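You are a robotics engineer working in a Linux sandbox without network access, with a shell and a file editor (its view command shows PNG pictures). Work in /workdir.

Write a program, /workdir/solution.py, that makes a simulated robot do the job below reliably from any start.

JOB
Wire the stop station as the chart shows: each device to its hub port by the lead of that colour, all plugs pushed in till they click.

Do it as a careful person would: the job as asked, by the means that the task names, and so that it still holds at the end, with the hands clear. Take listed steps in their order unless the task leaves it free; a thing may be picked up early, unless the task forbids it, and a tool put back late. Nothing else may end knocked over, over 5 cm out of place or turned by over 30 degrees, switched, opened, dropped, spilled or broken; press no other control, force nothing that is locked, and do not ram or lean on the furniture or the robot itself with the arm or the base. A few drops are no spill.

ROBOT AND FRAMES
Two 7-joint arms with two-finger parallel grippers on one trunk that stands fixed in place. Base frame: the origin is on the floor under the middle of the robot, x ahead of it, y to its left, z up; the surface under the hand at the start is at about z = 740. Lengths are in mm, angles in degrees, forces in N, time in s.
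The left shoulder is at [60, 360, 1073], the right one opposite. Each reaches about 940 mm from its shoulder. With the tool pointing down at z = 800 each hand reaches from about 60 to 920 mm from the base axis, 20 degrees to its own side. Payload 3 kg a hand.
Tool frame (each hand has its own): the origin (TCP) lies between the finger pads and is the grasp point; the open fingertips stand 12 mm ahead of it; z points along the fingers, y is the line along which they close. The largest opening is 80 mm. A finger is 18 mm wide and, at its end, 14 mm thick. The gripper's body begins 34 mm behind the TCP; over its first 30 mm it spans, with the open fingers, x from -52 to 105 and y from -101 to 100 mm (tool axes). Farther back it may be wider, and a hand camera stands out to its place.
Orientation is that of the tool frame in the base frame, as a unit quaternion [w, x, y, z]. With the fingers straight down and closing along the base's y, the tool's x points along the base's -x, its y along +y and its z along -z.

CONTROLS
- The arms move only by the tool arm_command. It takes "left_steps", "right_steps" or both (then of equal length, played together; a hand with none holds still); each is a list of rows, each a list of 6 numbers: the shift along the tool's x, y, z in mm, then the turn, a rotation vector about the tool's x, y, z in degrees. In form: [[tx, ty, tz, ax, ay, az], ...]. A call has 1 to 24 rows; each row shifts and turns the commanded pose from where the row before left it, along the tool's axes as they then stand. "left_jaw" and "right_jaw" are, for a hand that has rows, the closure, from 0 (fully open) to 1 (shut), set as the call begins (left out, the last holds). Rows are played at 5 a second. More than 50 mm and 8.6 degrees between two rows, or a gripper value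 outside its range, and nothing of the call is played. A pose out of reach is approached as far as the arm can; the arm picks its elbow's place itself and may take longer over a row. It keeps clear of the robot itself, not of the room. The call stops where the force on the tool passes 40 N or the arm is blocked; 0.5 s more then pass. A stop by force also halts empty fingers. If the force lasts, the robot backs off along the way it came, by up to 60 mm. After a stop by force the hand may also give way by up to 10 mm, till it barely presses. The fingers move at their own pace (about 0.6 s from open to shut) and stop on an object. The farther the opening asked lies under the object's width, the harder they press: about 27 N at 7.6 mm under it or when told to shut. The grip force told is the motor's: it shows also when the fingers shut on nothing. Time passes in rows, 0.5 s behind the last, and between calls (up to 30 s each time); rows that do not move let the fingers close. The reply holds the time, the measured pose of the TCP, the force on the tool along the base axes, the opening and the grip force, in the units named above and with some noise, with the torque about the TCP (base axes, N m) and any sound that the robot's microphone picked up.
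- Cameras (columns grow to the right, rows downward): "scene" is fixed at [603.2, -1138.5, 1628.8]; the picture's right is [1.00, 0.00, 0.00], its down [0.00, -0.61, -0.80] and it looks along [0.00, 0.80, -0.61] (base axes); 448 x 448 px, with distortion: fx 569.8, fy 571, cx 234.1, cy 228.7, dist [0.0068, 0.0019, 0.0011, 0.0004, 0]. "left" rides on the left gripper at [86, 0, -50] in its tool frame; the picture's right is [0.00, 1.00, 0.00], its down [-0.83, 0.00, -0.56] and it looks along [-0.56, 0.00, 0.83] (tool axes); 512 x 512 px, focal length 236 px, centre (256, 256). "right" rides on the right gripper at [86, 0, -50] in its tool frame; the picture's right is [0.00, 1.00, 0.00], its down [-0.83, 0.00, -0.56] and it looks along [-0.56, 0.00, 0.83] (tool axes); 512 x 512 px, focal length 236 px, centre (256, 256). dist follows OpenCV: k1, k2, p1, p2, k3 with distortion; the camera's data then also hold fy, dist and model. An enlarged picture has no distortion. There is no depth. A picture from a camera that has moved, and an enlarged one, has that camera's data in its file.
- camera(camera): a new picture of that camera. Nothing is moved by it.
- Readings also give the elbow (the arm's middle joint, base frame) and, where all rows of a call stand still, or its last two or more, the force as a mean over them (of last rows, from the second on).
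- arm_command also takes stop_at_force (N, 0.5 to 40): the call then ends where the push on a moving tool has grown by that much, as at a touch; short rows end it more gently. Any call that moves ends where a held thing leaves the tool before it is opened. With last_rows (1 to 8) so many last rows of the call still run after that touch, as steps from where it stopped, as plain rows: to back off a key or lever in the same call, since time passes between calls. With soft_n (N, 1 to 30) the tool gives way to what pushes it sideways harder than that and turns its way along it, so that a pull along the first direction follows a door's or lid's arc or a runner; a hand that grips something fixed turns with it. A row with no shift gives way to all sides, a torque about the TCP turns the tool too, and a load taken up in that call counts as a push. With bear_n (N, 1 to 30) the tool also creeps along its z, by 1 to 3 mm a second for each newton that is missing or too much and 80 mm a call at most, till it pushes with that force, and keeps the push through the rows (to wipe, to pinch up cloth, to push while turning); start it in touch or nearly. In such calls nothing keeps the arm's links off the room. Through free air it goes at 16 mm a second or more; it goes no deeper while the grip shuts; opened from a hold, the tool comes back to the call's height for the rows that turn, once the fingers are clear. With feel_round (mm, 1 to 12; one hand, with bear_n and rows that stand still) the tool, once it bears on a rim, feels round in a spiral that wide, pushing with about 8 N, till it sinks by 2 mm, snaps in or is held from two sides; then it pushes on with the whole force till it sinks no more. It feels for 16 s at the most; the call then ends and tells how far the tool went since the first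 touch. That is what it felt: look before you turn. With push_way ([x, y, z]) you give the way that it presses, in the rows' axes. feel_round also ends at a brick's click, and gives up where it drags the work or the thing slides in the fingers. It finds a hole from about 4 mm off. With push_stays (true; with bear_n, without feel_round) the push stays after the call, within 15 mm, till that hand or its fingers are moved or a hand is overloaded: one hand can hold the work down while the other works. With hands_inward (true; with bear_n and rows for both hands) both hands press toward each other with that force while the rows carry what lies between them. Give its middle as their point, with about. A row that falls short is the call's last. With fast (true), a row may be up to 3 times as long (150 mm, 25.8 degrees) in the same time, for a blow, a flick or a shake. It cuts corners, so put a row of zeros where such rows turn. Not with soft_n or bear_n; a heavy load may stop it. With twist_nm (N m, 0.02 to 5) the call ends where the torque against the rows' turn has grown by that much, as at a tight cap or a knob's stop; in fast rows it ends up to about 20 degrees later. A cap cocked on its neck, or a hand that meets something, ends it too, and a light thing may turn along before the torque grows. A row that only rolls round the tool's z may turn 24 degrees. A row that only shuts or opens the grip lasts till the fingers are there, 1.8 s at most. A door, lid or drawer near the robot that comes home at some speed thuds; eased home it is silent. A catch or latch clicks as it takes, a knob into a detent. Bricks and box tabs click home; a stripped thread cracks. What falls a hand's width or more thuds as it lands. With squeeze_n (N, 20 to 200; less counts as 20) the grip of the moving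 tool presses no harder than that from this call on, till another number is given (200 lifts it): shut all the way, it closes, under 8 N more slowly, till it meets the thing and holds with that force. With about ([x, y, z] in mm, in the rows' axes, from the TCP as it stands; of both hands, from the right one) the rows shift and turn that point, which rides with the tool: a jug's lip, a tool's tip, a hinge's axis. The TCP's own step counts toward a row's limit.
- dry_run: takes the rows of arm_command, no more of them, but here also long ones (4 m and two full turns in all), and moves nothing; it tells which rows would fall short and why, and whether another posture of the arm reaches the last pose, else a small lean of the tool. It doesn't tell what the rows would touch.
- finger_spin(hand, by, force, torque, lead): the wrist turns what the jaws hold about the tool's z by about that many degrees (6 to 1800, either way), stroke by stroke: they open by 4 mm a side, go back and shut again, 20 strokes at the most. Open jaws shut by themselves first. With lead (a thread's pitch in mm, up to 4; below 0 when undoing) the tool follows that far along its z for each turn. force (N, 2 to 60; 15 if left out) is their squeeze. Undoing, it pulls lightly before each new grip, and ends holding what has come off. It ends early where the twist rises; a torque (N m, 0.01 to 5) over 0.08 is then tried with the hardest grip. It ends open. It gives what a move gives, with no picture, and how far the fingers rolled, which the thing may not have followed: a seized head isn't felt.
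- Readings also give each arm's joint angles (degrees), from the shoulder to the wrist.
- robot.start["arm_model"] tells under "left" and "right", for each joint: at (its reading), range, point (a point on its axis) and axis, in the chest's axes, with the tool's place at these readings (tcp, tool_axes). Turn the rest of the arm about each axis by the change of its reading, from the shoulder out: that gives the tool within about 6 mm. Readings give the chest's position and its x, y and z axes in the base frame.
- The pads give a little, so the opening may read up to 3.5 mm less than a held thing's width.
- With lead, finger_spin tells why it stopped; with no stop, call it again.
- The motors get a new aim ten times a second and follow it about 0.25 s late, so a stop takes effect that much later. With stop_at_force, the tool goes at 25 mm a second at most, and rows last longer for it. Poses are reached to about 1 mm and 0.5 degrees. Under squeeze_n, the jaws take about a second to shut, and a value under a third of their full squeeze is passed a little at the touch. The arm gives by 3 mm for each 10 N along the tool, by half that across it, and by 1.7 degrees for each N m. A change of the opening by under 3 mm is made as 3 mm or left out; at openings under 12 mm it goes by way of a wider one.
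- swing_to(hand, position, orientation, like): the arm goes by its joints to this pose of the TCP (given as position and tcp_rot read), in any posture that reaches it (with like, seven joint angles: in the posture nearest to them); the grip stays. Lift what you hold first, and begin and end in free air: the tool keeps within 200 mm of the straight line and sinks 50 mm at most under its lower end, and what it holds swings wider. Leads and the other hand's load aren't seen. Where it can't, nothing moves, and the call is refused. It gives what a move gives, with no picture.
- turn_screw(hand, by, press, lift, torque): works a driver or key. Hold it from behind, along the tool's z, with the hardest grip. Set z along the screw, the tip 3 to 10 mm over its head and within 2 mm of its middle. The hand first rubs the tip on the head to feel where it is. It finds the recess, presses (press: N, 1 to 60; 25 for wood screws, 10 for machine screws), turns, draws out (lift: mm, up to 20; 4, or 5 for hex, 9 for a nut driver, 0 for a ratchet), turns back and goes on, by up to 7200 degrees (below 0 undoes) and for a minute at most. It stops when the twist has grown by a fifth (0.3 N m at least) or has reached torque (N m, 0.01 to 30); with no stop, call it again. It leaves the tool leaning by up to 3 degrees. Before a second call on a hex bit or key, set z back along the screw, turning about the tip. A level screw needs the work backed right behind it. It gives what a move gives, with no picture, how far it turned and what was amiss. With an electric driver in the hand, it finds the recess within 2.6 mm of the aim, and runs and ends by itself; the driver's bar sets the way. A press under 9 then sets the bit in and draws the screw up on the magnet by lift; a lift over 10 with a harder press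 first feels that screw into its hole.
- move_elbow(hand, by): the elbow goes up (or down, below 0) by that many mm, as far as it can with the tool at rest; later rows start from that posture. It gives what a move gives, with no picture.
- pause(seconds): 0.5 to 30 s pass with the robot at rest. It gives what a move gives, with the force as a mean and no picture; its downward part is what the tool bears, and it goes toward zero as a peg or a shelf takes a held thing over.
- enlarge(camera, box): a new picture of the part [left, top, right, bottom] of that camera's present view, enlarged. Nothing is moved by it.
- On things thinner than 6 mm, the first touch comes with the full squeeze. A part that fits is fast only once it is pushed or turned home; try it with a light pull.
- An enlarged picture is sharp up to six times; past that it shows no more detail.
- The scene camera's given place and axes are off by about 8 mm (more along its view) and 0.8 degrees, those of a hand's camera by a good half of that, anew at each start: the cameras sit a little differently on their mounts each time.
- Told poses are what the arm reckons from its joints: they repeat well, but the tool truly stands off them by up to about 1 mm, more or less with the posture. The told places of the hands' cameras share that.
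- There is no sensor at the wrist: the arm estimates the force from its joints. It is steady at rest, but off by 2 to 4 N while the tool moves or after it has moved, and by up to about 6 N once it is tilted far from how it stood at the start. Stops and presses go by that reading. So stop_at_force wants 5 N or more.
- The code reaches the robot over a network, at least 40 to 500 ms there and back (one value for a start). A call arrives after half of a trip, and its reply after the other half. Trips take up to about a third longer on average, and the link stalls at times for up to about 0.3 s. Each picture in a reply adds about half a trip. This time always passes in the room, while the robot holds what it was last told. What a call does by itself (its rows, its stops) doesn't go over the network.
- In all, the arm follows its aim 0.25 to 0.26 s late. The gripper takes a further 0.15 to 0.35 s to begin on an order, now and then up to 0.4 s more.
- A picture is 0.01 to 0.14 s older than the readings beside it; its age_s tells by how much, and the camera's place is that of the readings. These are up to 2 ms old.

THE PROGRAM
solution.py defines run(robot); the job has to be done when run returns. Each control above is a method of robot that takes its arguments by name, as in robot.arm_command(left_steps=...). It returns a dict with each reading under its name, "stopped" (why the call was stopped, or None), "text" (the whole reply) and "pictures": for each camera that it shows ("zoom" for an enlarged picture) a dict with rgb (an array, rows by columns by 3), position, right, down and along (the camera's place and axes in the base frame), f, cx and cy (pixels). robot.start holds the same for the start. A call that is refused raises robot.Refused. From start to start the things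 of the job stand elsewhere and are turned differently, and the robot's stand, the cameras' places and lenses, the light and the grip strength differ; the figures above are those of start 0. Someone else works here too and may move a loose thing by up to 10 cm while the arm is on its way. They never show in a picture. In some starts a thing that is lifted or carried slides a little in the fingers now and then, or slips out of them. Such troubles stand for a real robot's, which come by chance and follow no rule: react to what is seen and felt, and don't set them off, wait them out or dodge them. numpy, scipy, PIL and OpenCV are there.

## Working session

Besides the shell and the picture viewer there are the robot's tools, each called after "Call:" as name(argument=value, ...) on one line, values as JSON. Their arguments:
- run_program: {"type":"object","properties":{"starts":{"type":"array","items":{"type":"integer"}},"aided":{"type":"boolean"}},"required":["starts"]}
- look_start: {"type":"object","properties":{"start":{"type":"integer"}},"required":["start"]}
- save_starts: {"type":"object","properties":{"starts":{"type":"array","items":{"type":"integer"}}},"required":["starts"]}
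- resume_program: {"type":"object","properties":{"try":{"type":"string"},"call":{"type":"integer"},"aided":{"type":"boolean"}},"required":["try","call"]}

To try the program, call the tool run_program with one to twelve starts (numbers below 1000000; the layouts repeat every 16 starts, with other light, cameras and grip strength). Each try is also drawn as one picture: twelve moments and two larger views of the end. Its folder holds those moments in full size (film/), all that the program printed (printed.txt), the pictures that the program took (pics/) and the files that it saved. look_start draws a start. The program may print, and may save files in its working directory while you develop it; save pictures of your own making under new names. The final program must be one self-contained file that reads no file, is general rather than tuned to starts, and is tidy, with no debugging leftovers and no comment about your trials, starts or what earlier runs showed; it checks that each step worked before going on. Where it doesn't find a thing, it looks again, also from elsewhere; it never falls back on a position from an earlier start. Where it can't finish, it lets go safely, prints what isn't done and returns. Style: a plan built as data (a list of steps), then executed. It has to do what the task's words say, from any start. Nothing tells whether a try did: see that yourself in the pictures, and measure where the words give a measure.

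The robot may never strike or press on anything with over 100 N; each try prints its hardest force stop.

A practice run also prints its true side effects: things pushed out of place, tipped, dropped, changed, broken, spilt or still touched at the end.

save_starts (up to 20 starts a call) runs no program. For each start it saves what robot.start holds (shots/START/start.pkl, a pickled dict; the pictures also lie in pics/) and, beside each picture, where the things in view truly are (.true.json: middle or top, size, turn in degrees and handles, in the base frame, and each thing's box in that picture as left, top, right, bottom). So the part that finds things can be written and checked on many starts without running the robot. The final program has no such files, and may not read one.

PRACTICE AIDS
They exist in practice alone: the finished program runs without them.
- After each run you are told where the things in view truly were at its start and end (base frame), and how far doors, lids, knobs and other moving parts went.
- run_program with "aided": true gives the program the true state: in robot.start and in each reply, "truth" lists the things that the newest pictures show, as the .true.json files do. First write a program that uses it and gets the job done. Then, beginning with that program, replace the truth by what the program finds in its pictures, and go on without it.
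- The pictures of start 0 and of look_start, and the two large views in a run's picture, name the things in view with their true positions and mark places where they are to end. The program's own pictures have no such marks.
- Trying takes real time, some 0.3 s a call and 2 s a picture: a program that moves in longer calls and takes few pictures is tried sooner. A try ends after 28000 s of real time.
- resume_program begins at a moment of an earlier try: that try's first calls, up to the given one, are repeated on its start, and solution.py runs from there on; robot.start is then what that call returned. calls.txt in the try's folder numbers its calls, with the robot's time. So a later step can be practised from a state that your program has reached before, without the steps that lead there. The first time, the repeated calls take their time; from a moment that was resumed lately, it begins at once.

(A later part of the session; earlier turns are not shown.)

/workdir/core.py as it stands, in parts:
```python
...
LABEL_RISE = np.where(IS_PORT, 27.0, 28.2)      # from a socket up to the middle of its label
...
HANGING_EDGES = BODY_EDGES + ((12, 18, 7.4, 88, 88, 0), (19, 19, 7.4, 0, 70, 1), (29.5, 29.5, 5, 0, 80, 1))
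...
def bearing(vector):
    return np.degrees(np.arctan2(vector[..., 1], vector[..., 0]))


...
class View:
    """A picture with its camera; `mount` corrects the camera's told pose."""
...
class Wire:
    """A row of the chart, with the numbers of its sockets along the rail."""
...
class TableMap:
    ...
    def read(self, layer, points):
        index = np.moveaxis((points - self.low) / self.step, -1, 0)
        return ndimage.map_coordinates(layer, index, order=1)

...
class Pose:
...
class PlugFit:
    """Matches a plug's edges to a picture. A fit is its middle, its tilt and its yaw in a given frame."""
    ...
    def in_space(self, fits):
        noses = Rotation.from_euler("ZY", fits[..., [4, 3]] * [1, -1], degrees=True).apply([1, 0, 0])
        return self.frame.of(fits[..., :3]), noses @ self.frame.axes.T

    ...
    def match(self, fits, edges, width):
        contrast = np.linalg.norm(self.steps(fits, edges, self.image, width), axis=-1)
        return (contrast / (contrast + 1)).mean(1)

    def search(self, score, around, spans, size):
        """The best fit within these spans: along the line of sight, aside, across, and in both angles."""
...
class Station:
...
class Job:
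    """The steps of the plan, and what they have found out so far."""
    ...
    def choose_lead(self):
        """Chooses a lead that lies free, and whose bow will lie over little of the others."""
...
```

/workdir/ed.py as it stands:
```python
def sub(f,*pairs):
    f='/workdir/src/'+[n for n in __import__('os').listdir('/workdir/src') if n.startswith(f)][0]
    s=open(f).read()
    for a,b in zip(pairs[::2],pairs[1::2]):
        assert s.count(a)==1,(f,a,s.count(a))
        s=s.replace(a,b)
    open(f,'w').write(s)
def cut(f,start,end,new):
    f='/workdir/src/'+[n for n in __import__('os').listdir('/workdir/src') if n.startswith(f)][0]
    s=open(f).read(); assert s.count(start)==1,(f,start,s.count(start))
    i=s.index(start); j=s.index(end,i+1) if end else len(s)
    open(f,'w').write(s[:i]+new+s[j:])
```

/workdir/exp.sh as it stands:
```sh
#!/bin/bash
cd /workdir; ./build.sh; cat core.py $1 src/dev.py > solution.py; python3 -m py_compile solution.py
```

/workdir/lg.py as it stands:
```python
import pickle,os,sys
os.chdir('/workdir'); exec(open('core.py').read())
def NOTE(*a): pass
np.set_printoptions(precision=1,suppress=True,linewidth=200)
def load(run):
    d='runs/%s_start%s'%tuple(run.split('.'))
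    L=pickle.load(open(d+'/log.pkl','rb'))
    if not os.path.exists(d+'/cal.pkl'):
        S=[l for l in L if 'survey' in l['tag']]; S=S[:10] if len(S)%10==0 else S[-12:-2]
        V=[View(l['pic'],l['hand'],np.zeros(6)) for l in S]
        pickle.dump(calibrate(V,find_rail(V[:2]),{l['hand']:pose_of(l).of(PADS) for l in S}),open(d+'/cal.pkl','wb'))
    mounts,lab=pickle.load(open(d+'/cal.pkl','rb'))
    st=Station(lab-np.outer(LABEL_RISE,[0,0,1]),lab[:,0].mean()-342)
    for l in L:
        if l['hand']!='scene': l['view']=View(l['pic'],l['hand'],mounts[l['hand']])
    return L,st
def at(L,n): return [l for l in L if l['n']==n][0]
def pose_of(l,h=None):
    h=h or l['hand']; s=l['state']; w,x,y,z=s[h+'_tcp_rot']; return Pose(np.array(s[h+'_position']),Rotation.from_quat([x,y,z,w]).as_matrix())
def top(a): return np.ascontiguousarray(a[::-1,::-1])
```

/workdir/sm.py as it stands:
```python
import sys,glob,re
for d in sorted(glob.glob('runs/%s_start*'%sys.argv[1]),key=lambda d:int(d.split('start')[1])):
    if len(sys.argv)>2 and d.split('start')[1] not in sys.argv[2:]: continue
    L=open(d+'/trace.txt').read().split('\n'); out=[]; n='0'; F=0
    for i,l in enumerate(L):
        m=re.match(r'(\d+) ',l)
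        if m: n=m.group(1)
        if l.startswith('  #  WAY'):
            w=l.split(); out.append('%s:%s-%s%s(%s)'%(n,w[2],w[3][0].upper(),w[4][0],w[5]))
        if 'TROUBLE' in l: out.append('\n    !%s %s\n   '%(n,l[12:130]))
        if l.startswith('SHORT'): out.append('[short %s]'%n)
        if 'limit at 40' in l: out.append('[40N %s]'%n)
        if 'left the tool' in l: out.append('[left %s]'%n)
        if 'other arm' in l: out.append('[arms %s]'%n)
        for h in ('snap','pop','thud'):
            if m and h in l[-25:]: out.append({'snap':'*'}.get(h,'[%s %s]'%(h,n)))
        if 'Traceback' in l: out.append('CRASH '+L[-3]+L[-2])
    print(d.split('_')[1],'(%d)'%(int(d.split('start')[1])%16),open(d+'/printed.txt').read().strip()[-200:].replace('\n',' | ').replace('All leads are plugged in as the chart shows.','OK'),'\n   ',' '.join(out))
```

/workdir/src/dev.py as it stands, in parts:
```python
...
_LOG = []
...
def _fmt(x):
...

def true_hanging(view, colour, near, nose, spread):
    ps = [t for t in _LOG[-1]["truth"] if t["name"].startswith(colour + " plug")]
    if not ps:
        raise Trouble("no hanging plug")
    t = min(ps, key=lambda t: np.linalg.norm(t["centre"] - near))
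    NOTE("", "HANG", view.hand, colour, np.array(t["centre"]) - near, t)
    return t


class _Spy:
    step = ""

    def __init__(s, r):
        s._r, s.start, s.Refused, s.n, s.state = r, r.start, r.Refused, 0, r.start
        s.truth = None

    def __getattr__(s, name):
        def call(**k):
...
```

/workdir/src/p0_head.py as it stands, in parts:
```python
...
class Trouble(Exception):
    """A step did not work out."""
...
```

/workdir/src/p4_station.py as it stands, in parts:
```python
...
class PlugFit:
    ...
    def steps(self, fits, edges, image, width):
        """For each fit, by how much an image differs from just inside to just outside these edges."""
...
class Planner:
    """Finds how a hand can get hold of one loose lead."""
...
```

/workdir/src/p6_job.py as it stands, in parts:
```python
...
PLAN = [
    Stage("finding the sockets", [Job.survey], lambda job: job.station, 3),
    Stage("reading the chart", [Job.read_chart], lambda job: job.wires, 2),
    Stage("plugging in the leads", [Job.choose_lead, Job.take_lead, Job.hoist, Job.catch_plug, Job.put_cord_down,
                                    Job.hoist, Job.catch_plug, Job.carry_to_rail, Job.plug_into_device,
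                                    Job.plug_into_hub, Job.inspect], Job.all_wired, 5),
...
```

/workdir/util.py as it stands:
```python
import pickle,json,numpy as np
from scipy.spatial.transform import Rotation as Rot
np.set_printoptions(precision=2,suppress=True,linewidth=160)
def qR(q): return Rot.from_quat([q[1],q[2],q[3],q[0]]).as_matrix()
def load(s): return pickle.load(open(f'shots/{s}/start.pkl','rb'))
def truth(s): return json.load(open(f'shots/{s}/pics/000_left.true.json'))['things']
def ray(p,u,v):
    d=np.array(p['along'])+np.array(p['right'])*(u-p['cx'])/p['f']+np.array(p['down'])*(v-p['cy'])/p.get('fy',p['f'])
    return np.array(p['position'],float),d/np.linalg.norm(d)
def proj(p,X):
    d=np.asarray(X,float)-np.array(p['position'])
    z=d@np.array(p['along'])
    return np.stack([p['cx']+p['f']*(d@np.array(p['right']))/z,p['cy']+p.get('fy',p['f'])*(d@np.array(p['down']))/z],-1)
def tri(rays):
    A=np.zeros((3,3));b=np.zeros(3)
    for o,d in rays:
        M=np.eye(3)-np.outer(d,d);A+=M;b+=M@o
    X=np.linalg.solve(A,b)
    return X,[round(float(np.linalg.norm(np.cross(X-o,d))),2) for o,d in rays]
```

View /workdir/v/s.png

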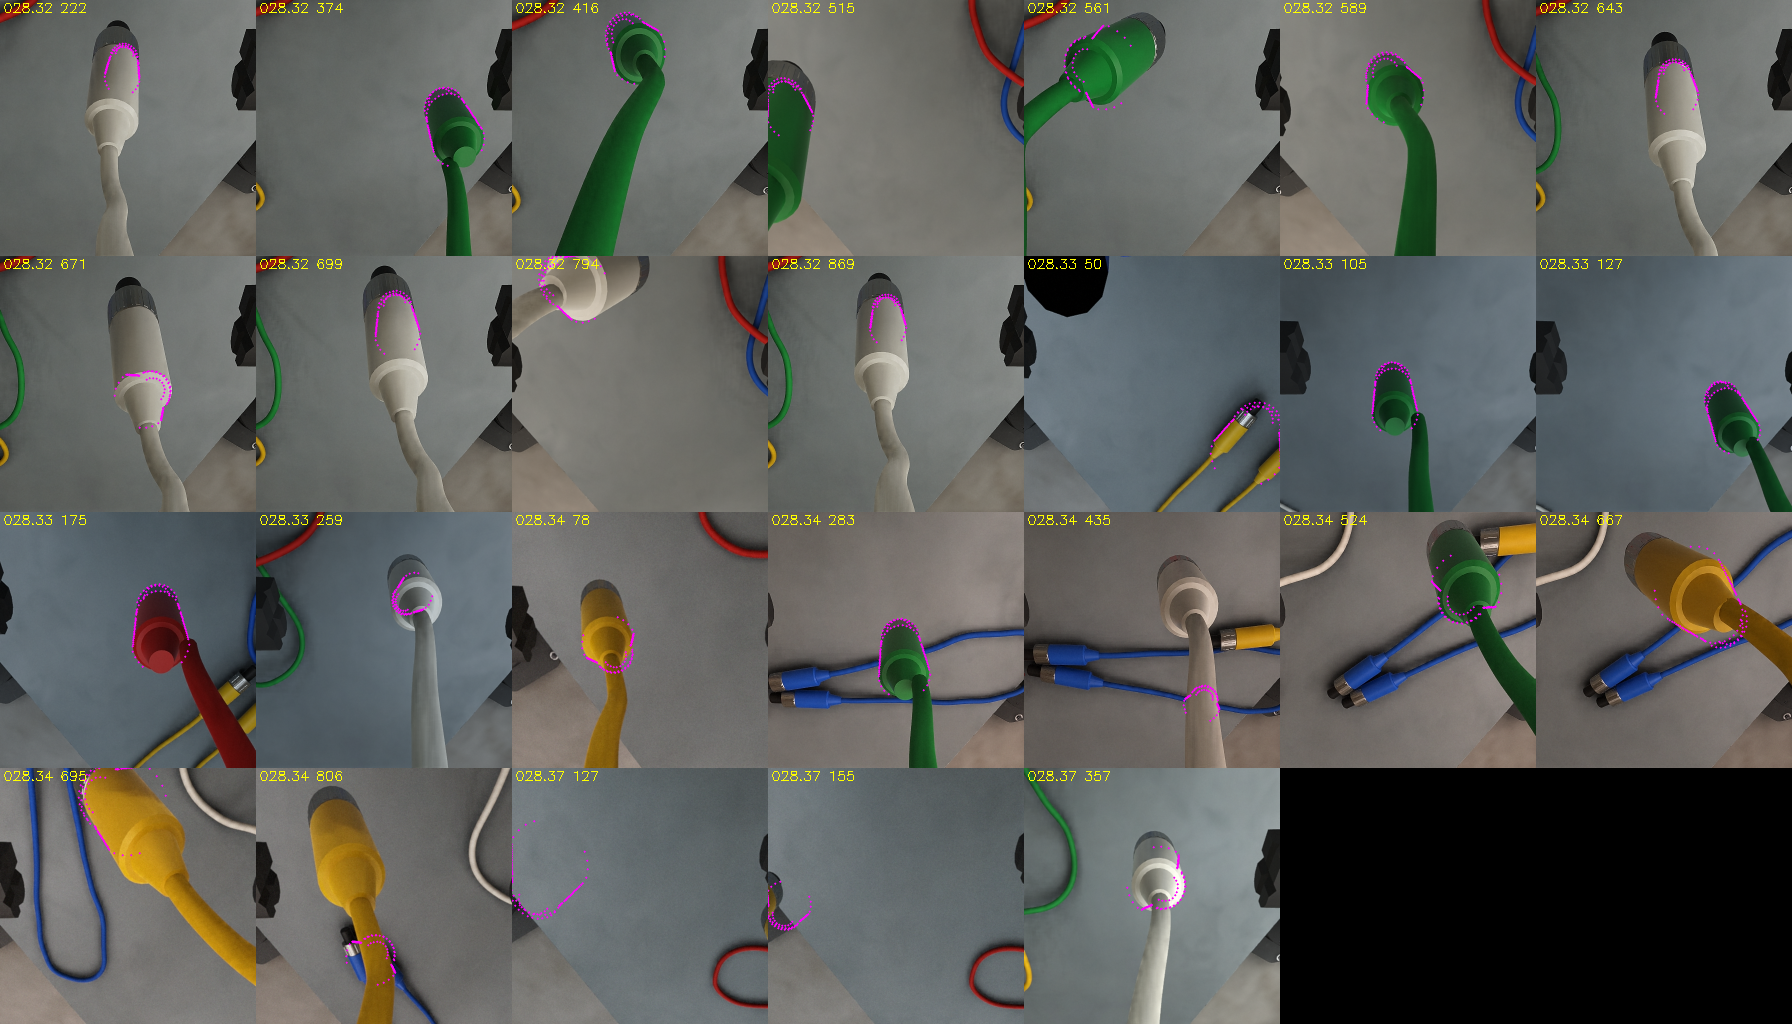

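```bash
cd /workdir && cat > t28.py <<'E'
exec(open('lg.py').read())
for r,ns in (('028.34',(78,106,224,333,552,614,667,806)),('028.32',(194,561,589,841))):
    L,st=load(r)
    for n in ns:
        l=at(L,n); t=min([t for t in l['truth'] if 'plug' in t['name'] and t['centre'][2]>820],key=lambda t:t['centre'][2])
        f=PlugFit(l['view'],Pose(np.array(t['centre']),Rotation.from_euler('Y',90,degrees=True).as_matrix()))
        x=f.search(lambda x:f.match(x,HANGING_EDGES,0.4),np.zeros(5),(4,2,2,35,35),60)
        nose=f.in_space(x)[1]; print(n,t['yaw'],t['tilt'],'fit %.0f %.0f'%(bearing(nose),np.degrees(np.arccos(-nose[2]))),100*f.match(x,HANGING_EDGES,0.3))
E
python3 t28.py; cat > t7.py <<'E'
import pickle,time,sys,os
os.chdir('/workdir'); exec(open('core.py').read()); os.chdir('v'); exec(open('../src/dev.py').read()); os.chdir('..')
_OUT=sys.stdout
from util import truth,load
D=pickle.load(open('cal.pkl','rb'))
class R: pass
def NOTE(*a):
    if a[1]!='WAY': print('   ',*[_fmt(x) for x in a])
for s in map(int,sys.argv[1:]):
    L={l['tag']:l for l in pickle.load(open(f'runs/011_start{s}/log.pkl','rb'))}
    V={t:View(l['pic'],l['hand'],D[s][0][l['hand']]) for t,l in L.items()}
    r=R(); r.start=load(s); job=Job(r); lab=D[s][1]
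    job.station=Station(lab-np.outer(LABEL_RISE,[0,0,1]),lab[:,0].mean()-345)
    job.wires=[Wire("yellow", 0, 3), Wire("green", 1, 5), Wire("red", 7, 2), Wire("blue", 8, 4), Wire("white", 9, 6)]
    job.overview=lambda *a:[V['ol'],V['or']]
    t=time.time(); job.choose_lead(); print(s,'->',job.wire.colour,'time %.1f'%(time.time()-t))
E
python3 t7.py 0 1 2 3 4 5 6 7 8 9 10 11 | cut -c1-110
```

```text
78 -178.0 11 fit 113 10 [73.1]
106 -174.0 10 fit 68 9 [73.5]
224 -164.0 9 fit 106 8 [76.3]
333 -156.0 11 fit 111 10 [73.7]
552 -8.0 12 fit 150 12 [70.4]
614 148.0 10 fit 35 11 [69.8]
667 138.0 22 fit 14 22 [72.1]
806 -174.0 19 fit 103 18 [74.6]
194 72.0 25 fit -103 24 [71.]
561 -129.0 19 fit -129 18 [73.9]
589 36.0 7 fit 171 7 [71.]
841 64.0 23 fit -57 23 [69.5]
     yellow -3.1 cord right 3.3 tail 30 at [ 664. -248.] 5 plug(724,-244,4 deg,0.85)
     green 9.0 take left 0.1 tail 0 at [545. 348.] 9 plug(554,350,9 deg,0.97)
     red 7.3 take right 1.3 tail 0 at [ 736. -427.] 8 plug(745,-426,1 deg,0.83)
     blue -2.2 take right 0.0 tail 0 at [600.  61.] 37 plug(607,67,37 deg,0.93)
     white -11.1 take right 0.5 tail 0 at [700.  97.] 12 plug(709,99,12 deg,0.91)
0 -> white time 4.4
     yellow 4.1 take right 0.0 tail 0 at [ 558. -163.] 28 plug(566,-158,28 deg,0.97)
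     green 4.6 take left 0.1 tail 0 at [683. 329.] -24 plug(691,325,-24 deg,0.94)
     red -0.7 take right 0.0 tail 0 at [ 676. -240.] 10 plug(685,-238,10 deg,0.94)
     blue -5.6 take right 0.1 tail 0 at [618.  22.] 11 plug(627,24,11 deg,0.95)
     white -2.4 take left 0.7 tail 0 at [701. 214.] -2 plug(710,214,-2 deg,0.93)
1 -> blue time 3.8
     yellow -3.3 take left 0.1 tail 0 at [630.  15.] -15 plug(638,13,-15 deg,0.97)
     green 2.1 take left 0.1 tail 0 at [573. 425.] -12 plug(582,423,-12 deg,0.96)
     red 4.7 take left 1.3 tail 0 at [ 684. -155.] -28 plug(692,-159,-35 deg,0.95)
     blue 12.7 take right 0.0 tail 0 at [646.  77.] 36 plug(653,82,36 deg,0.95)
     white 4.8 take left 1.0 tail 0 at [687. 398.] 24 plug(695,402,31 deg,0.95)
2 -> yellow time 4.8
     yellow -4.7 take right 0.0 tail 0 at [ 661. -128.] 16 plug(669,-125,16 deg,0.94)
     green 9.3 take left 0.0 tail 0 at [583. 287.] -5 plug(592,286,-5 deg,0.96)
     red 4.7 take right 0.1 tail 0 at [ 660. -250.] 27 plug(668,-246,27 deg,0.95)
     blue -6.0 take right 0.3 tail 0 at [696.  20.] 10 plug(705,22,10 deg,0.93)
     white -3.4 take left 0.0 tail 0 at [695.  79.] -17 plug(703,76,-17 deg,0.94)
3 -> blue time 4.9
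     yellow 0.6 take left 0.1 tail 0 at [ 611. -183.] -22 plug(619,-186,-22 deg,0.96)
     green 15.2 take left 0.1 tail 0 at [640. 393.] 33 plug(647,397,33 deg,0.94)
     red 5.3 take right 0.4 tail 0 at [ 565. -331.] -31 plug(573,-335,-31 deg,0.91)
     blue -9.0 take left 0.1 tail 0 at [695. -39.] -6 plug(704,-40,-6 deg,0.95)
     white -0.2 take left 0.6 tail 0 at [615. 213.] -18 plug(624,210,-18 deg,0.95)
4 -> blue time 3.4
     yellow 0.0 take left 0.1 tail 0 at [ 580. -124.] -16 plug(589,-126,-16 deg,0.97)
     green 3.6 take left 0.0 tail 0 at [562. 264.] -7 plug(571,263,-7 deg,0.95)
     red 0.2 take right 0.2 tail 0 at [ 641. -329.] -33 plug(649,-334,-33 deg,0.93)
     blue -2.8 take left 0.0 tail 0 at [611. -15.] -37 plug(618,-20,-37 deg,0.83)
     white -1.0 take left 0.1 tail 0 at [608. 104.] -0 plug(617,104,-0 deg,0.91)
5 -> blue time 3.6
     yellow 2.7 take right 0.1 tail 0 at [ 593. -241.] -1 plug(602,-241,-1 deg,0.97)
     green 7.3 take left 0.8 tail 0 at [733. 385.] -23 plug(741,381,-23 deg,0.94)
     red 5.5 take right 0.6 tail 0 at [ 703. -356.] 1 plug(712,-356,1 deg,0.88)
     blue -10.0 take left 0.4 tail 0 at [699. -30.] -14 plug(708,-33,-14 deg,0.94)
     white -5.6 take left 0.0 tail 0 at [653. 121.] -19 plug(662,118,-19 deg,0.90)
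6 -> blue time 4.6
     yellow 2.8 take right 0.2 tail 0 at [ 594. -136.] -7 plug(602,-138,-7 deg,0.97)
     green 14.8 take left 0.1 tail 0 at [592. 329.] 23 plug(600,333,23 deg,0.96)
     red 4.1 take right 0.0 tail 0 at [ 648. -398.] -12 plug(657,-400,-12 deg,0.87)
     blue -8.8 take left 0.0 tail 0 at [662.  60.] -25 plug(670,57,-25 deg,0.89)
     white 2.1 cord left 3.3 tail 30 at [649. 176.] -18 plug(706,157,-18 deg,0.96)
7 -> blue time 4.4
     yellow 3.4 take right 0.7 tail 0 at [541. -82.] 33 plug(549,-77,33 deg,0.96)
     green 4.5 take left 0.1 tail 0 at [520. 287.] -36 plug(527,282,-36 deg,0.96)
     red -4.2 take right 0.5 tail 0 at [ 700. -209.] 1 plug(709,-209,1 deg,0.92)
     blue -5.3 take right 0.0 tail 0 at [636.  72.] 37 plug(643,77,37 deg,0.95)
     white 1.6 take left 0.1 tail 0 at [594. 231.] 14 plug(603,233,14 deg,0.98)
8 -> blue time 3.6
     yellow -6.4 take right 0.0 tail 0 at [718. -65.] 16 plug(727,-62,16 deg,0.96)
     green 5.3 take left 0.1 tail 0 at [568. 375.] 18 plug(576,377,18 deg,0.95)
     red 3.1 take right 0.1 tail 0 at [ 706. -287.] 33 plug(713,-282,33 deg,0.96)
     blue -1.2 take right 0.1 tail 0 at [654. 100.] 14 plug(663,102,14 deg,0.92)
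     white -0.7 take left 0.1 tail 0 at [658. 242.] 4 plug(667,243,4 deg,0.96)
9 -> yellow time 4.4
     yellow 3.9 take left 0.1 tail 0 at [526. -99.] -22 plug(534,-103,-22 deg,0.97)
     green 5.2 take left 0.2 tail 0 at [644. 344.] 35 plug(651,349,35 deg,0.95)
     red 2.2 take right 1.3 tail 0 at [ 734. -447.] 16 plug(742,-445,16 deg,0.88)
     blue 0.7 take right 0.1 tail 0 at [679.  35.] 20 plug(687,38,20 deg,0.95)
     white -0.1 take left 2.4 tail 0 at [518.  98.] -28 plug(526,93,-14 deg,0.89)
10 -> blue time 3.9
     yellow 3.6 take left 0.0 tail 0 at [633. -69.] -33 plug(641,-73,-33 deg,0.96)
     green 5.1 take left 1.2 tail 0 at [797. 421.] -21 plug(805,418,-14 deg,0.73)
     red -1.4 take right 1.6 tail 0 at [ 737. -227.] 11 plug(745,-225,25 deg,0.93)
     blue -9.2 take right 0.1 tail 0 at [724.  81.] 7 plug(733,82,7 deg,0.93)
     white 1.8 take left 0.1 tail 0 at [634. 205.] -31 plug(642,200,-31 deg,0.96)
11 -> blue time 4.2
```

```bash
cd /workdir && python3 - <<'E'
from ed import *
cut('dev','def true_hanging','class _Spy','''def true_hanging(view, colour, edge, near, nose, spread):
    ps = [t for t in _LOG[-1]["truth"] if t["name"].startswith(colour + " plug")]
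    if not ps:
        raise Trouble("no hanging plug")
    t = min(ps, key=lambda t: np.linalg.norm(t["centre"] - near))
    f = PlugFit(view, Pose(np.array(t["centre"]), Rotation.from_euler("Y", 90, degrees=True).as_matrix()))
    x = f.search(lambda x: f.match(x, HANGING_EDGES, 0.4), np.zeros(5), (4, 2, 2, t["tilt"] + 3, t["tilt"] + 3), 60)
    _LOG[-1]["hang"] = dict(colour=colour, near=near, nose=nose, spread=spread, true=t, fit=f.in_space(x), match=f.match(x, HANGING_EDGES, 0.3)[0])
    NOTE("", "HANG", view.hand, colour, np.array(t["centre"]) - near, t["tilt"], 100 * f.in_space(x)[1], 100 * f.match(x, HANGING_EDGES, 0.3))
    if np.linalg.norm(t["centre"] - near) > 1.3 * spread:
        raise Trouble("the hanging plug is off")
    return np.array(t["centre"]), f.in_space(x)[1]


''')
s=open('sm.py').read().replace("out.append('%s:%s-%s%s(%s)'%(n,w[2],w[3][0].upper(),w[4][0],w[5]))","out.append('%s:%s-%s%s(%s)'%(n,w[2],w[3][0].upper(),w[4][0],w[5] if w[3]=='take' else w[7]))"); open('sm.py','w').write(s)
E
cat > e29.py <<'E'
def find_hanging(*a):
    return true_hanging(*a)
_by_cord, _choose, _n = Planner.by_cord, Job.choose_lead, [0]
def by_cord(self, plug, hand):
    for way in _by_cord(self, plug, hand):
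        if way and _n[0] in (2, 4):
            way.cost += -5 - 0.01 * abs(way.tail) + 0.02 * abs(way.tail - (120 if _n[0] == 2 else -90))
        yield way
def choose_lead(self):
    _n[0] += not self.holding
    _choose(self)
Planner.by_cord = by_cord
PLAN[2].steps[0] = choose_lead
E
./exp.sh e29.py
```

```text
(no output)
```

Call:
run_program(starts=[40,41,42,43,44,45,46,47], aided=true)

```text
start 40: the program ran to its end; ended at 731 s after 327 calls; force stops 0; side effects: none; picture: runs/029_start40/film.png
truly, at the start (base frame, mm): yellow lead middle [467.0, -164.0, 743.0]; yellow plug middle [550.0, -77.0, 747.0], turned -56.0 degrees; yellow plug middle [579.0, -120.0, 747.0], turned -56.0 degrees; green lead middle [449.0, 373.0, 743.0]; green plug middle [559.0, 323.0, 747.0], turned -127.0 degrees; green plug middle [528.0, 282.0, 747.0], turned -127.0 degrees; red lead middle [594.0, -237.0, 743.0]; red plug middle [711.0, -209.0, 747.0], turned -89.0 degrees; red plug middle [712.0, -261.0, 747.0], turned -89.0 degrees; blue lead middle [534.0, 31.0, 743.0]; blue plug middle [614.0, 121.0, 747.0], turned -55.0 degrees; blue plug middle [644.0, 78.0, 747.0], turned -54.0 degrees; white lead middle [495.0, 182.0, 743.0]; white plug middle [604.0, 234.0, 747.0], turned -77.0 degrees; white plug middle [616.0, 183.0, 747.0], turned -77.0 degrees
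truly, at the end (base frame, mm): yellow lead middle [629.0, 186.0, 772.0]; yellow plug middle [727.0, 75.0, 785.0], turned -91.0 degrees; yellow plug middle [727.0, 275.0, 785.0], turned 88.0 degrees; green lead middle [623.0, 92.0, 790.0]; green plug middle [726.0, -5.0, 785.0], turned 91.0 degrees; green plug middle [726.0, 199.0, 786.0], turned -89.0 degrees; red lead middle [637.0, -10.0, 761.0]; red plug middle [727.0, 115.0, 785.0], turned -90.0 degrees; red plug middle [727.0, -130.0, 785.0], turned 90.0 degrees; blue lead middle [645.0, -93.0, 769.0]; blue plug middle [727.0, 35.0, 785.0], turned 90.0 degrees; blue plug middle [726.0, -205.0, 786.0], turned -90.0 degrees; white lead middle [628.0, -167.0, 767.0]; white plug middle [726.0, -46.0, 786.0], turned 88.0 degrees; white plug middle [726.0, -280.0, 785.0], turned -90.0 degrees
All leads are plugged in as the chart shows.

start 41: the program ran to its end; ended at 2260 s after 914 calls; force stops 0; side effects: none; picture: runs/029_start41/film.png
truly, at the start (base frame, mm): yellow lead middle [622.0, -119.0, 743.0]; yellow plug middle [729.0, -62.0, 747.0], turned -74.0 degrees; yellow plug middle [743.0, -112.0, 747.0], turned -74.0 degrees; green lead middle [474.0, 316.0, 743.0]; green plug middle [578.0, 378.0, 747.0], turned -72.0 degrees; green plug middle [594.0, 328.0, 747.0], turned -72.0 degrees; red lead middle [628.0, -366.0, 743.0]; red plug middle [715.0, -282.0, 747.0], turned -58.0 degrees; red plug middle [742.0, -326.0, 747.0], turned -58.0 degrees; blue lead middle [545.0, 102.0, 743.0]; blue plug middle [654.0, 153.0, 747.0], turned -78.0 degrees; blue plug middle [665.0, 103.0, 747.0], turned -78.0 degrees; white lead middle [552.0, 210.0, 743.0]; white plug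 middle [668.0, 243.0, 747.0], turned -86.0 degrees; white plug middle [671.0, 192.0, 747.0], turned -86.0 degrees
truly, at the end (base frame, mm): yellow lead middle [706.0, 222.0, 798.0]; yellow plug middle [777.0, 125.0, 785.0], turned 89.0 degrees; yellow plug middle [777.0, 325.0, 785.0], turned -90.0 degrees; green lead middle [673.0, 152.0, 765.0]; green plug middle [777.0, 250.0, 785.0], turned -89.0 degrees; green plug middle [776.0, 45.0, 785.0], turned 90.0 degrees; red lead middle [692.0, 58.0, 769.0]; red plug middle [776.0, -80.0, 785.0], turned -91.0 degrees; red plug middle [777.0, 165.0, 785.0], turned 90.0 degrees; blue lead middle [684.0, -25.0, 770.0]; blue plug middle [776.0, -155.0, 785.0], turned -91.0 degrees; blue plug middle [776.0, 85.0, 785.0], turned 90.0 degrees; white lead middle [691.0, -101.0, 764.0]; white plug middle [776.0, -230.0, 785.0], turned -91.0 degrees; white plug middle [776.0, 4.0, 785.0], turned 91.0 degrees; wiring chart middle [1080.0, 114.0, 873.0], turned -109.0 degrees
All leads are plugged in as the chart shows.

start 42: the program ran to its end; ended at 950 s after 386 calls; force stops 0; side effects: none; picture: runs/029_start42/film.png
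truly, at the start (base frame, mm): yellow lead middle [417.0, -81.0, 743.0]; yellow plug middle [536.0, -101.0, 747.0], turned -112.0 degrees; yellow plug middle [516.0, -149.0, 747.0], turned -112.0 degrees; green lead middle [571.0, 263.0, 743.0]; green plug middle [654.0, 352.0, 747.0], turned -55.0 degrees; green plug middle [683.0, 309.0, 747.0], turned -55.0 degrees; red lead middle [626.0, -447.0, 743.0]; red plug middle [734.0, -393.0, 747.0], turned -76.0 degrees; red plug middle [746.0, -443.0, 747.0], turned -76.0 degrees; blue lead middle [567.0, 44.0, 743.0]; blue plug middle [673.0, 89.0, 747.0], turned -70.0 degrees; blue plug middle [691.0, 40.0, 747.0], turned -70.0 degrees; white lead middle [406.0, 101.0, 742.0]; white plug middle [526.0, 94.0, 747.0], turned -106.0 degrees; white plug middle [512.0, 44.0, 747.0], turned -106.0 degrees
truly, at the end (base frame, mm): yellow lead middle [624.0, 133.0, 769.0]; yellow plug middle [726.0, 225.0, 786.0], turned -89.0 degrees; yellow plug middle [727.0, 25.0, 785.0], turned 90.0 degrees; green lead middle [625.0, 56.0, 774.0]; green plug middle [727.0, -55.0, 785.0], turned -91.0 degrees; green plug middle [726.0, 150.0, 786.0], turned 89.0 degrees; red lead middle [632.0, -61.0, 769.0]; red plug middle [726.0, 65.0, 786.0], turned 86.0 degrees; red plug middle [726.0, -180.0, 785.0], turned -90.0 degrees; blue lead middle [635.0, -138.0, 764.0]; blue plug middle [726.0, -15.0, 786.0], turned 57.0 degrees; blue plug middle [726.0, -255.0, 785.0], turned -90.0 degrees; white lead middle [646.0, -193.0, 779.0]; white plug middle [726.0, -95.0, 786.0], turned -93.0 degrees; white plug middle [726.0, -330.0, 785.0], turned 91.0 degrees
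All leads are plugged in as the chart shows.

start 43: the program ran to its end; ended at 979 s after 365 calls; force stops 1, the hardest at 42 N; side effects: none; picture: runs/029_start43/film.png
truly, at the start (base frame, mm): yellow lead middle [528.0, -32.0, 743.0]; yellow plug middle [641.0, -74.0, 747.0], turned -123.0 degrees; yellow plug middle [613.0, -118.0, 747.0], turned -123.0 degrees; green lead middle [688.0, 421.0, 743.0]; green plug middle [809.0, 417.0, 747.0], turned -104.0 degrees; green plug middle [796.0, 367.0, 747.0], turned -104.0 degrees; red lead middle [650.0, -296.0, 743.0]; red plug middle [747.0, -224.0, 747.0], turned -66.0 degrees; red plug middle [768.0, -271.0, 747.0], turned -66.0 degrees; blue lead middle [617.0, 94.0, 743.0]; blue plug middle [731.0, 134.0, 747.0], turned -83.0 degrees; blue plug middle [737.0, 82.0, 747.0], turned -83.0 degrees; white lead middle [556.0, 284.0, 743.0]; white plug middle [670.0, 244.0, 747.0], turned -122.0 degrees; white plug middle [642.0, 200.0, 747.0], turned -122.0 degrees
truly, at the end (base frame, mm): yellow lead middle [681.0, 161.0, 767.0]; yellow plug middle [777.0, 275.0, 785.0], turned 91.0 degrees; yellow plug middle [777.0, 75.0, 785.0], turned -90.0 degrees; green lead middle [673.0, 102.0, 766.0]; green plug middle [777.0, 200.0, 785.0], turned -89.0 degrees; green plug middle [777.0, -5.0, 785.0], turned 91.0 degrees; red lead middle [688.0, 3.0, 763.0]; red plug middle [777.0, -130.0, 785.0], turned -90.0 degrees; red plug middle [777.0, 115.0, 785.0], turned 90.0 degrees; blue lead middle [684.0, -79.0, 768.0]; blue plug middle [777.0, 35.0, 785.0], turned -90.0 degrees; blue plug middle [776.0, -205.0, 785.0], turned 90.0 degrees; white lead middle [679.0, -166.0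, 783.0]; white plug middle [776.0, -280.0, 785.0], turned 91.0 degrees; white plug middle [776.0, -46.0, 785.0], turned -89.0 degrees; wiring chart middle [1103.0, -70.0, 873.0], turned -72.0 degrees
All leads are plugged in as the chart shows.

start 44: the program ran to its end; ended at 40 s after 46 calls; force stops 0; side effects: none; picture: runs/029_start44/film.png
truly, at the start (base frame, mm): yellow lead middle [575.0, -60.0, 745.0]; yellow plug middle [692.0, -91.0, 747.0], turned -117.0 degrees; yellow plug middle [668.0, -137.0, 747.0], turned -117.0 degrees; green lead middle [586.0, 333.0, 743.0]; green plug middle [684.0, 402.0, 747.0], turned -67.0 degrees; green plug middle [704.0, 354.0, 747.0], turned -67.0 degrees; red lead middle [647.0, -334.0, 743.0]; red plug middle [746.0, -266.0, 747.0], turned -68.0 degrees; red plug middle [766.0, -315.0, 747.0], turned -68.0 degrees; blue lead middle [658.0, -33.0, 743.0]; blue plug middle [748.0, 46.0, 747.0], turned -62.0 degrees; blue plug middle [774.0, 1.0, 747.0], turned -61.0 degrees; white lead middle [622.0, 236.0, 743.0]; white plug middle [739.0, 262.0, 747.0], turned -90.0 degrees; white plug middle [739.0, 210.0, 747.0], turned -90.0 degrees
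truly, at the end (base frame, mm): yellow plug middle [692.0, -91.0, 747.0], turned -117.0 degrees; yellow plug middle [668.0, -137.0, 747.0], turned -117.0 degrees; green lead middle [586.0, 333.0, 743.0]; green plug middle [684.0, 402.0, 747.0], turned -67.0 degrees; green plug middle [704.0, 354.0, 747.0], turned -67.0 degrees; red lead middle [647.0, -334.0, 743.0]; red plug middle [746.0, -266.0, 747.0], turned -68.0 degrees; red plug middle [766.0, -315.0, 747.0], turned -68.0 degrees; blue lead middle [658.0, -33.0, 743.0]; blue plug middle [748.0, 46.0, 747.0], turned -62.0 degrees; blue plug middle [774.0, 1.0, 747.0], turned -61.0 degrees; white lead middle [622.0, 236.0, 743.0]; white plug middle [739.0, 262.0, 747.0], turned -90.0 degrees; white plug middle [739.0, 210.0, 747.0], turned -90.0 degrees
Not done: reading the chart.

start 45: the program ran to its end; ended at 891 s after 351 calls; force stops 0; side effects: none; picture: runs/029_start45/film.png
truly, at the start (base frame, mm): yellow lead middle [415.0, -114.0, 742.0]; yellow plug middle [517.0, -49.0, 747.0], turned -70.0 degrees; yellow plug middle [535.0, -97.0, 747.0], turned -70.0 degrees; green lead middle [601.0, 399.0, 743.0]; green plug middle [722.0, 408.0, 747.0], turned -98.0 degrees; green plug middle [714.0, 357.0, 747.0], turned -98.0 degrees; red lead middle [585.0, -177.0, 743.0]; red plug middle [705.0, -163.0, 747.0], turned -96.0 degrees; red plug middle [699.0, -214.0, 747.0], turned -96.0 degrees; blue lead middle [607.0, 187.0, 744.0]; blue plug middle [726.0, 177.0, 747.0], turned -108.0 degrees; blue plug middle [713.0, 123.0, 747.0], turned -111.0 degrees; white lead middle [596.0, 223.0, 745.0]; white plug middle [687.0, 308.0, 747.0], turned -57.0 degrees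; white plug middle [706.0, 262.0, 748.0], turned -56.0 degrees
truly, at the end (base frame, mm): yellow lead middle [627.0, 185.0, 767.0]; yellow plug middle [727.0, 75.0, 785.0], turned -90.0 degrees; yellow plug middle [727.0, 275.0, 785.0], turned 90.0 degrees; green lead middle [624.0, 102.0, 769.0]; green plug middle [727.0, 200.0, 785.0], turned -90.0 degrees; green plug middle [727.0, -5.0, 785.0], turned 90.0 degrees; red lead middle [654.0, 3.0, 766.0]; red plug middle [727.0, 115.0, 785.0], turned -90.0 degrees; red plug middle [726.0, -130.0, 785.0], turned 89.0 degrees; blue lead middle [649.0, -84.0, 771.0]; blue plug middle [726.0, -205.0, 785.0], turned 89.0 degrees; blue plug middle [726.0, 34.0, 785.0], turned -89.0 degrees; white lead middle [629.0, -157.0, 768.0]; white plug middle [726.0, -45.0, 785.0], turned -89.0 degrees; white plug middle [727.0, -280.0, 785.0], turned 90.0 degrees; wiring chart middle [1038.0, -32.0, 873.0], turned -104.0 degrees
All leads are plugged in as the chart shows.

start 46: the program ran to its end; ended at 1298 s after 504 calls; force stops 0; side effects: ss white lead b is still touched; picture: runs/029_start46/film.png
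truly, at the start (base frame, mm): yellow lead middle [504.0, -206.0, 743.0]; yellow plug middle [616.0, -161.0, 747.0], turned -81.0 degrees; yellow plug middle [625.0, -213.0, 747.0], turned -81.0 degrees; green lead middle [474.0, 165.0, 743.0]; green plug middle [583.0, 217.0, 747.0], turned -77.0 degrees; green plug middle [595.0, 166.0, 747.0], turned -77.0 degrees; red lead middle [661.0, -498.0, 743.0]; red plug middle [762.0, -431.0, 747.0], turned -69.0 degrees; red plug middle [780.0, -480.0, 747.0], turned -69.0 degrees; blue lead middle [562.0, 8.0, 743.0]; blue plug middle [683.0, 7.0, 747.0], turned -103.0 degrees; blue plug middle [671.0, -43.0, 747.0], turned -103.0 degrees; white lead middle [560.0, 125.0, 743.0]; white plug middle [674.0, 172.0, 747.0], turned -89.0 degrees; white plug middle [675.0, 120.0, 747.0], turned -89.0 degrees
truly, at the end (base frame, mm): yellow lead middle [532.0, -155.0, 746.0]; green lead middle [480.0, 169.0, 743.0]; green plug middle [585.0, 219.0, 747.0], turned -72.0 degrees; green plug middle [594.0, 205.0, 748.0], turned -66.0 degrees; red lead middle [700.0, -101.0, 768.0]; red plug middle [777.0, -230.0, 785.0], turned -91.0 degrees; red plug middle [777.0, 15.0, 785.0], turned 91.0 degrees; blue lead middle [695.0, -178.0, 771.0]; blue plug middle [777.0, -305.0, 785.0], turned -90.0 degrees; blue plug middle [776.0, -65.0, 785.0], turned 91.0 degrees; white lead middle [677.0, -281.0, 778.0]; white plug middle [714.0, -139.0, 764.0], turned 95.0 degrees; white plug middle [745.0, -381.0, 785.0], turned -91.0 degrees; wiring chart middle [1056.0, -201.0, 873.0], turned -85.0 degrees
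Not done: plugging in the leads. The yellow lead is not in. The green lead is not in. The white lead is not in.

start 47: the program ran to its end; ended at 985 s after 377 calls; force stops 0; side effects: none; picture: runs/029_start47/film.png
truly, at the start (base frame, mm): yellow lead middle [446.0, -105.0, 743.0]; yellow plug middle [565.0, -128.0, 747.0], turned -113.0 degrees; yellow plug middle [545.0, -175.0, 747.0], turned -113.0 degrees; green lead middle [621.0, 332.0, 743.0]; green plug middle [741.0, 314.0, 747.0], turned -111.0 degrees; green plug middle [722.0, 265.0, 747.0], turned -111.0 degrees; red lead middle [601.0, -409.0, 743.0]; red plug middle [676.0, -315.0, 747.0], turned -51.0 degrees; red plug middle [709.0, -355.0, 747.0], turned -51.0 degrees; blue lead middle [505.0, 6.0, 743.0]; blue plug middle [625.0, -10.0, 747.0], turned -110.0 degrees; blue plug middle [606.0, -60.0, 747.0], turned -111.0 degrees; white lead middle [520.0, 98.0, 743.0]; white plug middle [627.0, 147.0, 747.0], turned -75.0 degrees; white plug middle [634.0, 126.0, 747.0], turned -66.0 degrees
truly, at the end (base frame, mm): yellow lead middle [634.0, 111.0, 764.0]; yellow plug middle [726.0, 25.0, 785.0], turned 92.0 degrees; yellow plug middle [727.0, 225.0, 785.0], turned -89.0 degrees; green lead middle [644.0, 29.0, 774.0]; green plug middle [726.0, -55.0, 786.0], turned 89.0 degrees; green plug middle [726.0, 150.0, 786.0], turned -91.0 degrees; red lead middle [634.0, -50.0, 770.0]; red plug middle [726.0, 65.0, 786.0], turned -88.0 degrees; red plug middle [727.0, -180.0, 785.0], turned 90.0 degrees; blue lead middle [634.0, -129.0, 767.0]; blue plug middle [726.0, -15.0, 785.0], turned -89.0 degrees; blue plug middle [726.0, -255.0, 785.0],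 turned 90.0 degrees; white lead middle [631.0, -211.0, 764.0]; white plug middle [726.0, -96.0, 786.0], turned -88.0 degrees; white plug middle [726.0, -330.0, 785.0], turned 90.0 degrees; wiring chart middle [1006.0, -112.0, 873.0], turned -93.0 degrees
All leads are plugged in as the chart shows.
```

```bash
cd /workdir; python3 sm.py 029 | cut -c1-220; grep -A12 -m1 read_chart runs/029_start44/trace.txt | cut -c1-150; grep "#" runs/029_start44/trace.txt | tail -22 | cut -c1-150
```

```text
start40 (8) OK 
    30:blue-Tr(0.0) 
    !51 catch_plug the hanging plug is off 
    
    !68 catch_plug the hanging plug is off 
    * * 109:red-Cr(120) * * 173:white-Tr(0.2) * * 218:yellow-Cl(-90) * * 284:green-Tl(0.1) * *
start41 (9) OK 
    30:yellow-Tr(0.0) * [short 66] [short 71] 
    !79 plug_into_hub the yellow plug does not click in 
    [pop 88] * [short 120] [short 125] [short 130] 
    !133 plug_into_hub the yellow plug does not click in 
    [pop 142] * [short 174] [short 179] [short 184] 
    !187 plug_into_hub the yellow plug does not click in 
    [pop 196] * [short 228] [short 233] [short 238] 
    !241 plug_into_hub the yellow plug does not click in 
    [pop 250] 265:red-Cr(120) * * 330:green-Tl(0.1) 
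    !352 catch_plug the hanging plug is off 
    * * 395:white-Cl(-80) 
    !417 catch_plug the hanging plug is off 
    * * 483:yellow-Tl(0.0) * [short 519] [short 524] [short 529] 
    !532 plug_into_hub the yellow plug does not click in 
    [pop 541] * [short 573] [short 578] [short 583] 
    !586 plug_into_hub the yellow plug does not click in 
    [pop 595] * [short 627] [short 632] [short 637] 
    !640 plug_into_hub the yellow plug does not click in 
    [pop 649] * [short 681] [short 686] [short 691] 
    !694 plug_into_hub the yellow plug does not click in 
    [pop 703] 718:blue-Cr(30) * * 783:yellow-Cl(90) * [short 837] [short 842] [short 847] 
    !850 plug_into_hub the yellow plug does not click in 
    [pop 859] 
    !876 catch_plug the hanging plug is off 
    * *
start42 (10) OK 
    30:blue-Tr(0.1) * * 76:white-Cr(120) * 
    !143 plug_into_hub the white plug does not click in 
    [pop 152] 
    !169 catch_plug the hanging plug is off 
    * * 212:yellow-Tl(0.1) [left 234] [left 234] 
    !236 carry_to_rail stopped in row 8 (right hand): the held thing left the tool; the commanded pose is now the measured one 
    [left 236] * * 277:green-Cl(-90) * * 343:red-Tr(1.8) * *
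start43 (11) OK 
    30:blue-Tl(0.1) 
    !51 catch_plug the hanging plug is off 
    * * 94:red-Cr(120) [thud 119] 
    !139 carry_to_rail a red plug sits badly in the fingers 
    
    !161 carry_to_rail stopped in row 18 (right hand): the force on the tool passed its limit at 42 N (the readings are from af
    [short 162] * * 210:white-Tl(0.1) * * 256:yellow-Cr(-90) * * 322:green-Tl(0.9) * *
start44 (12) Not done: reading the chart. 
    
    !34 read_chart the chart cannot be read 
    
    !46 read_chart the chart cannot be read 
   
start45 (13) OK 
    30:red-Cr(30) * * 95:blue-Cl(70) 
    !115 catch_plug the hanging plug is off 
    * * 191:white-Tl(0.1) * * 237:yellow-Cl(-90) * * 303:green-Tl(0.1) * *
start46 (14) Not done: plugging in the leads. The yellow lead is not in. The green lead is not in. The white lead is not in. 
    30:blue-Tl(0.1) 
    !51 catch_plug the hanging plug is off 
    
    !68 catch_plug the hanging plug is off 
    
    !85 catch_plug the hanging plug is off 
    
    !104 catch_plug the blue lead was missed 
    [thud 115] [thud 115] 118:red-Cr(120) * * 193:blue-Tl(2.2) * * 249:white-Cl(-90) [left 291] [thud 291] [left 291] [thud 291] 
    !293 carry_to_rail stopped in row 19 (right hand): the held thing left the tool; the commanded pose is now the measured one
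    [left 293] 
    !316 plug_into_device a white plug sits badly in the fingers 
    * [short 355] [short 360] [short 365] 
    !368 plug_into_hub the white plug does not click in 
    [pop 377] * [short 409] [short 414] [short 418] [short 419] 
    !422 plug_into_hub the white plug does not click in 
    [pop 431] 446:white-Tr(0.3) * [short 482] [short 487] [short 492] 
    !495 plug_into_hub the white plug does not click in 
    [pop 504]
start47 (15) OK 
    30:blue-Tl(0.1) 
    !51 catch_plug the hanging plug is off 
    * * 93:white-Cr(120) * * 162:green-Cl(30) 
    !183 catch_plug the hanging plug is off 
    * * 249:yellow-Cr(-90) * * 315:red-Cr(30) * *
  # read_chart
23 t 25.2 l [655.9, 147.9, 1080.0] F [-2.1, 0.6, -1.2] w 80.0   
23 t 25.2 r [655.5, -149.6, 1079.3] F [1.8, 3.2, -1.2] w 80.0   
24 camera left
25 camera right
  # the chart is not seen
  # the chart is not seen
26 t 27.1 l [606.4, 163.0, 1079.3] F [0.5, 1.5, -1.7] w 80.0   
26 t 27.1 r [607.1, -167.4, 1079.1] F [1.6, 1.4, -0.5] w 80.0   
27 camera left
28 camera right
  # the chart is not seen
  # the chart is not seen
  # [(230, 0), (174, 1), (141, 2), (189, 3), (60, 4)]
  # [81. 68. 86. 87. 82.] [68. 44. 59. 44. 47.]
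  # [93. 89. 89. 92. 94.] [65. 76. 78. 71. 62.]
  # TROUBLE read_chart the chart cannot be read 
  # keep_one_hold
  # pull_out
  # start_afresh
  # clear_hands
  # read_chart
  # the chart is not seen
  # the chart is not seen
  # the chart is not seen
  # the chart is not seen
  # the chart is not seen
  # [(209, 0), (159, 1), (128, 2), (176, 3), (52, 4)]
  # [80. 68. 85. 87. 84.] [67. 44. 58. 45. 46.]
  # [92. 88. 89. 93. 94.] [63. 77. 78. 72. 62.]
  # TROUBLE read_chart the chart cannot be read 
  # keep_one_hold
  # pull_out
  # start_afresh
  # clear_hands
```

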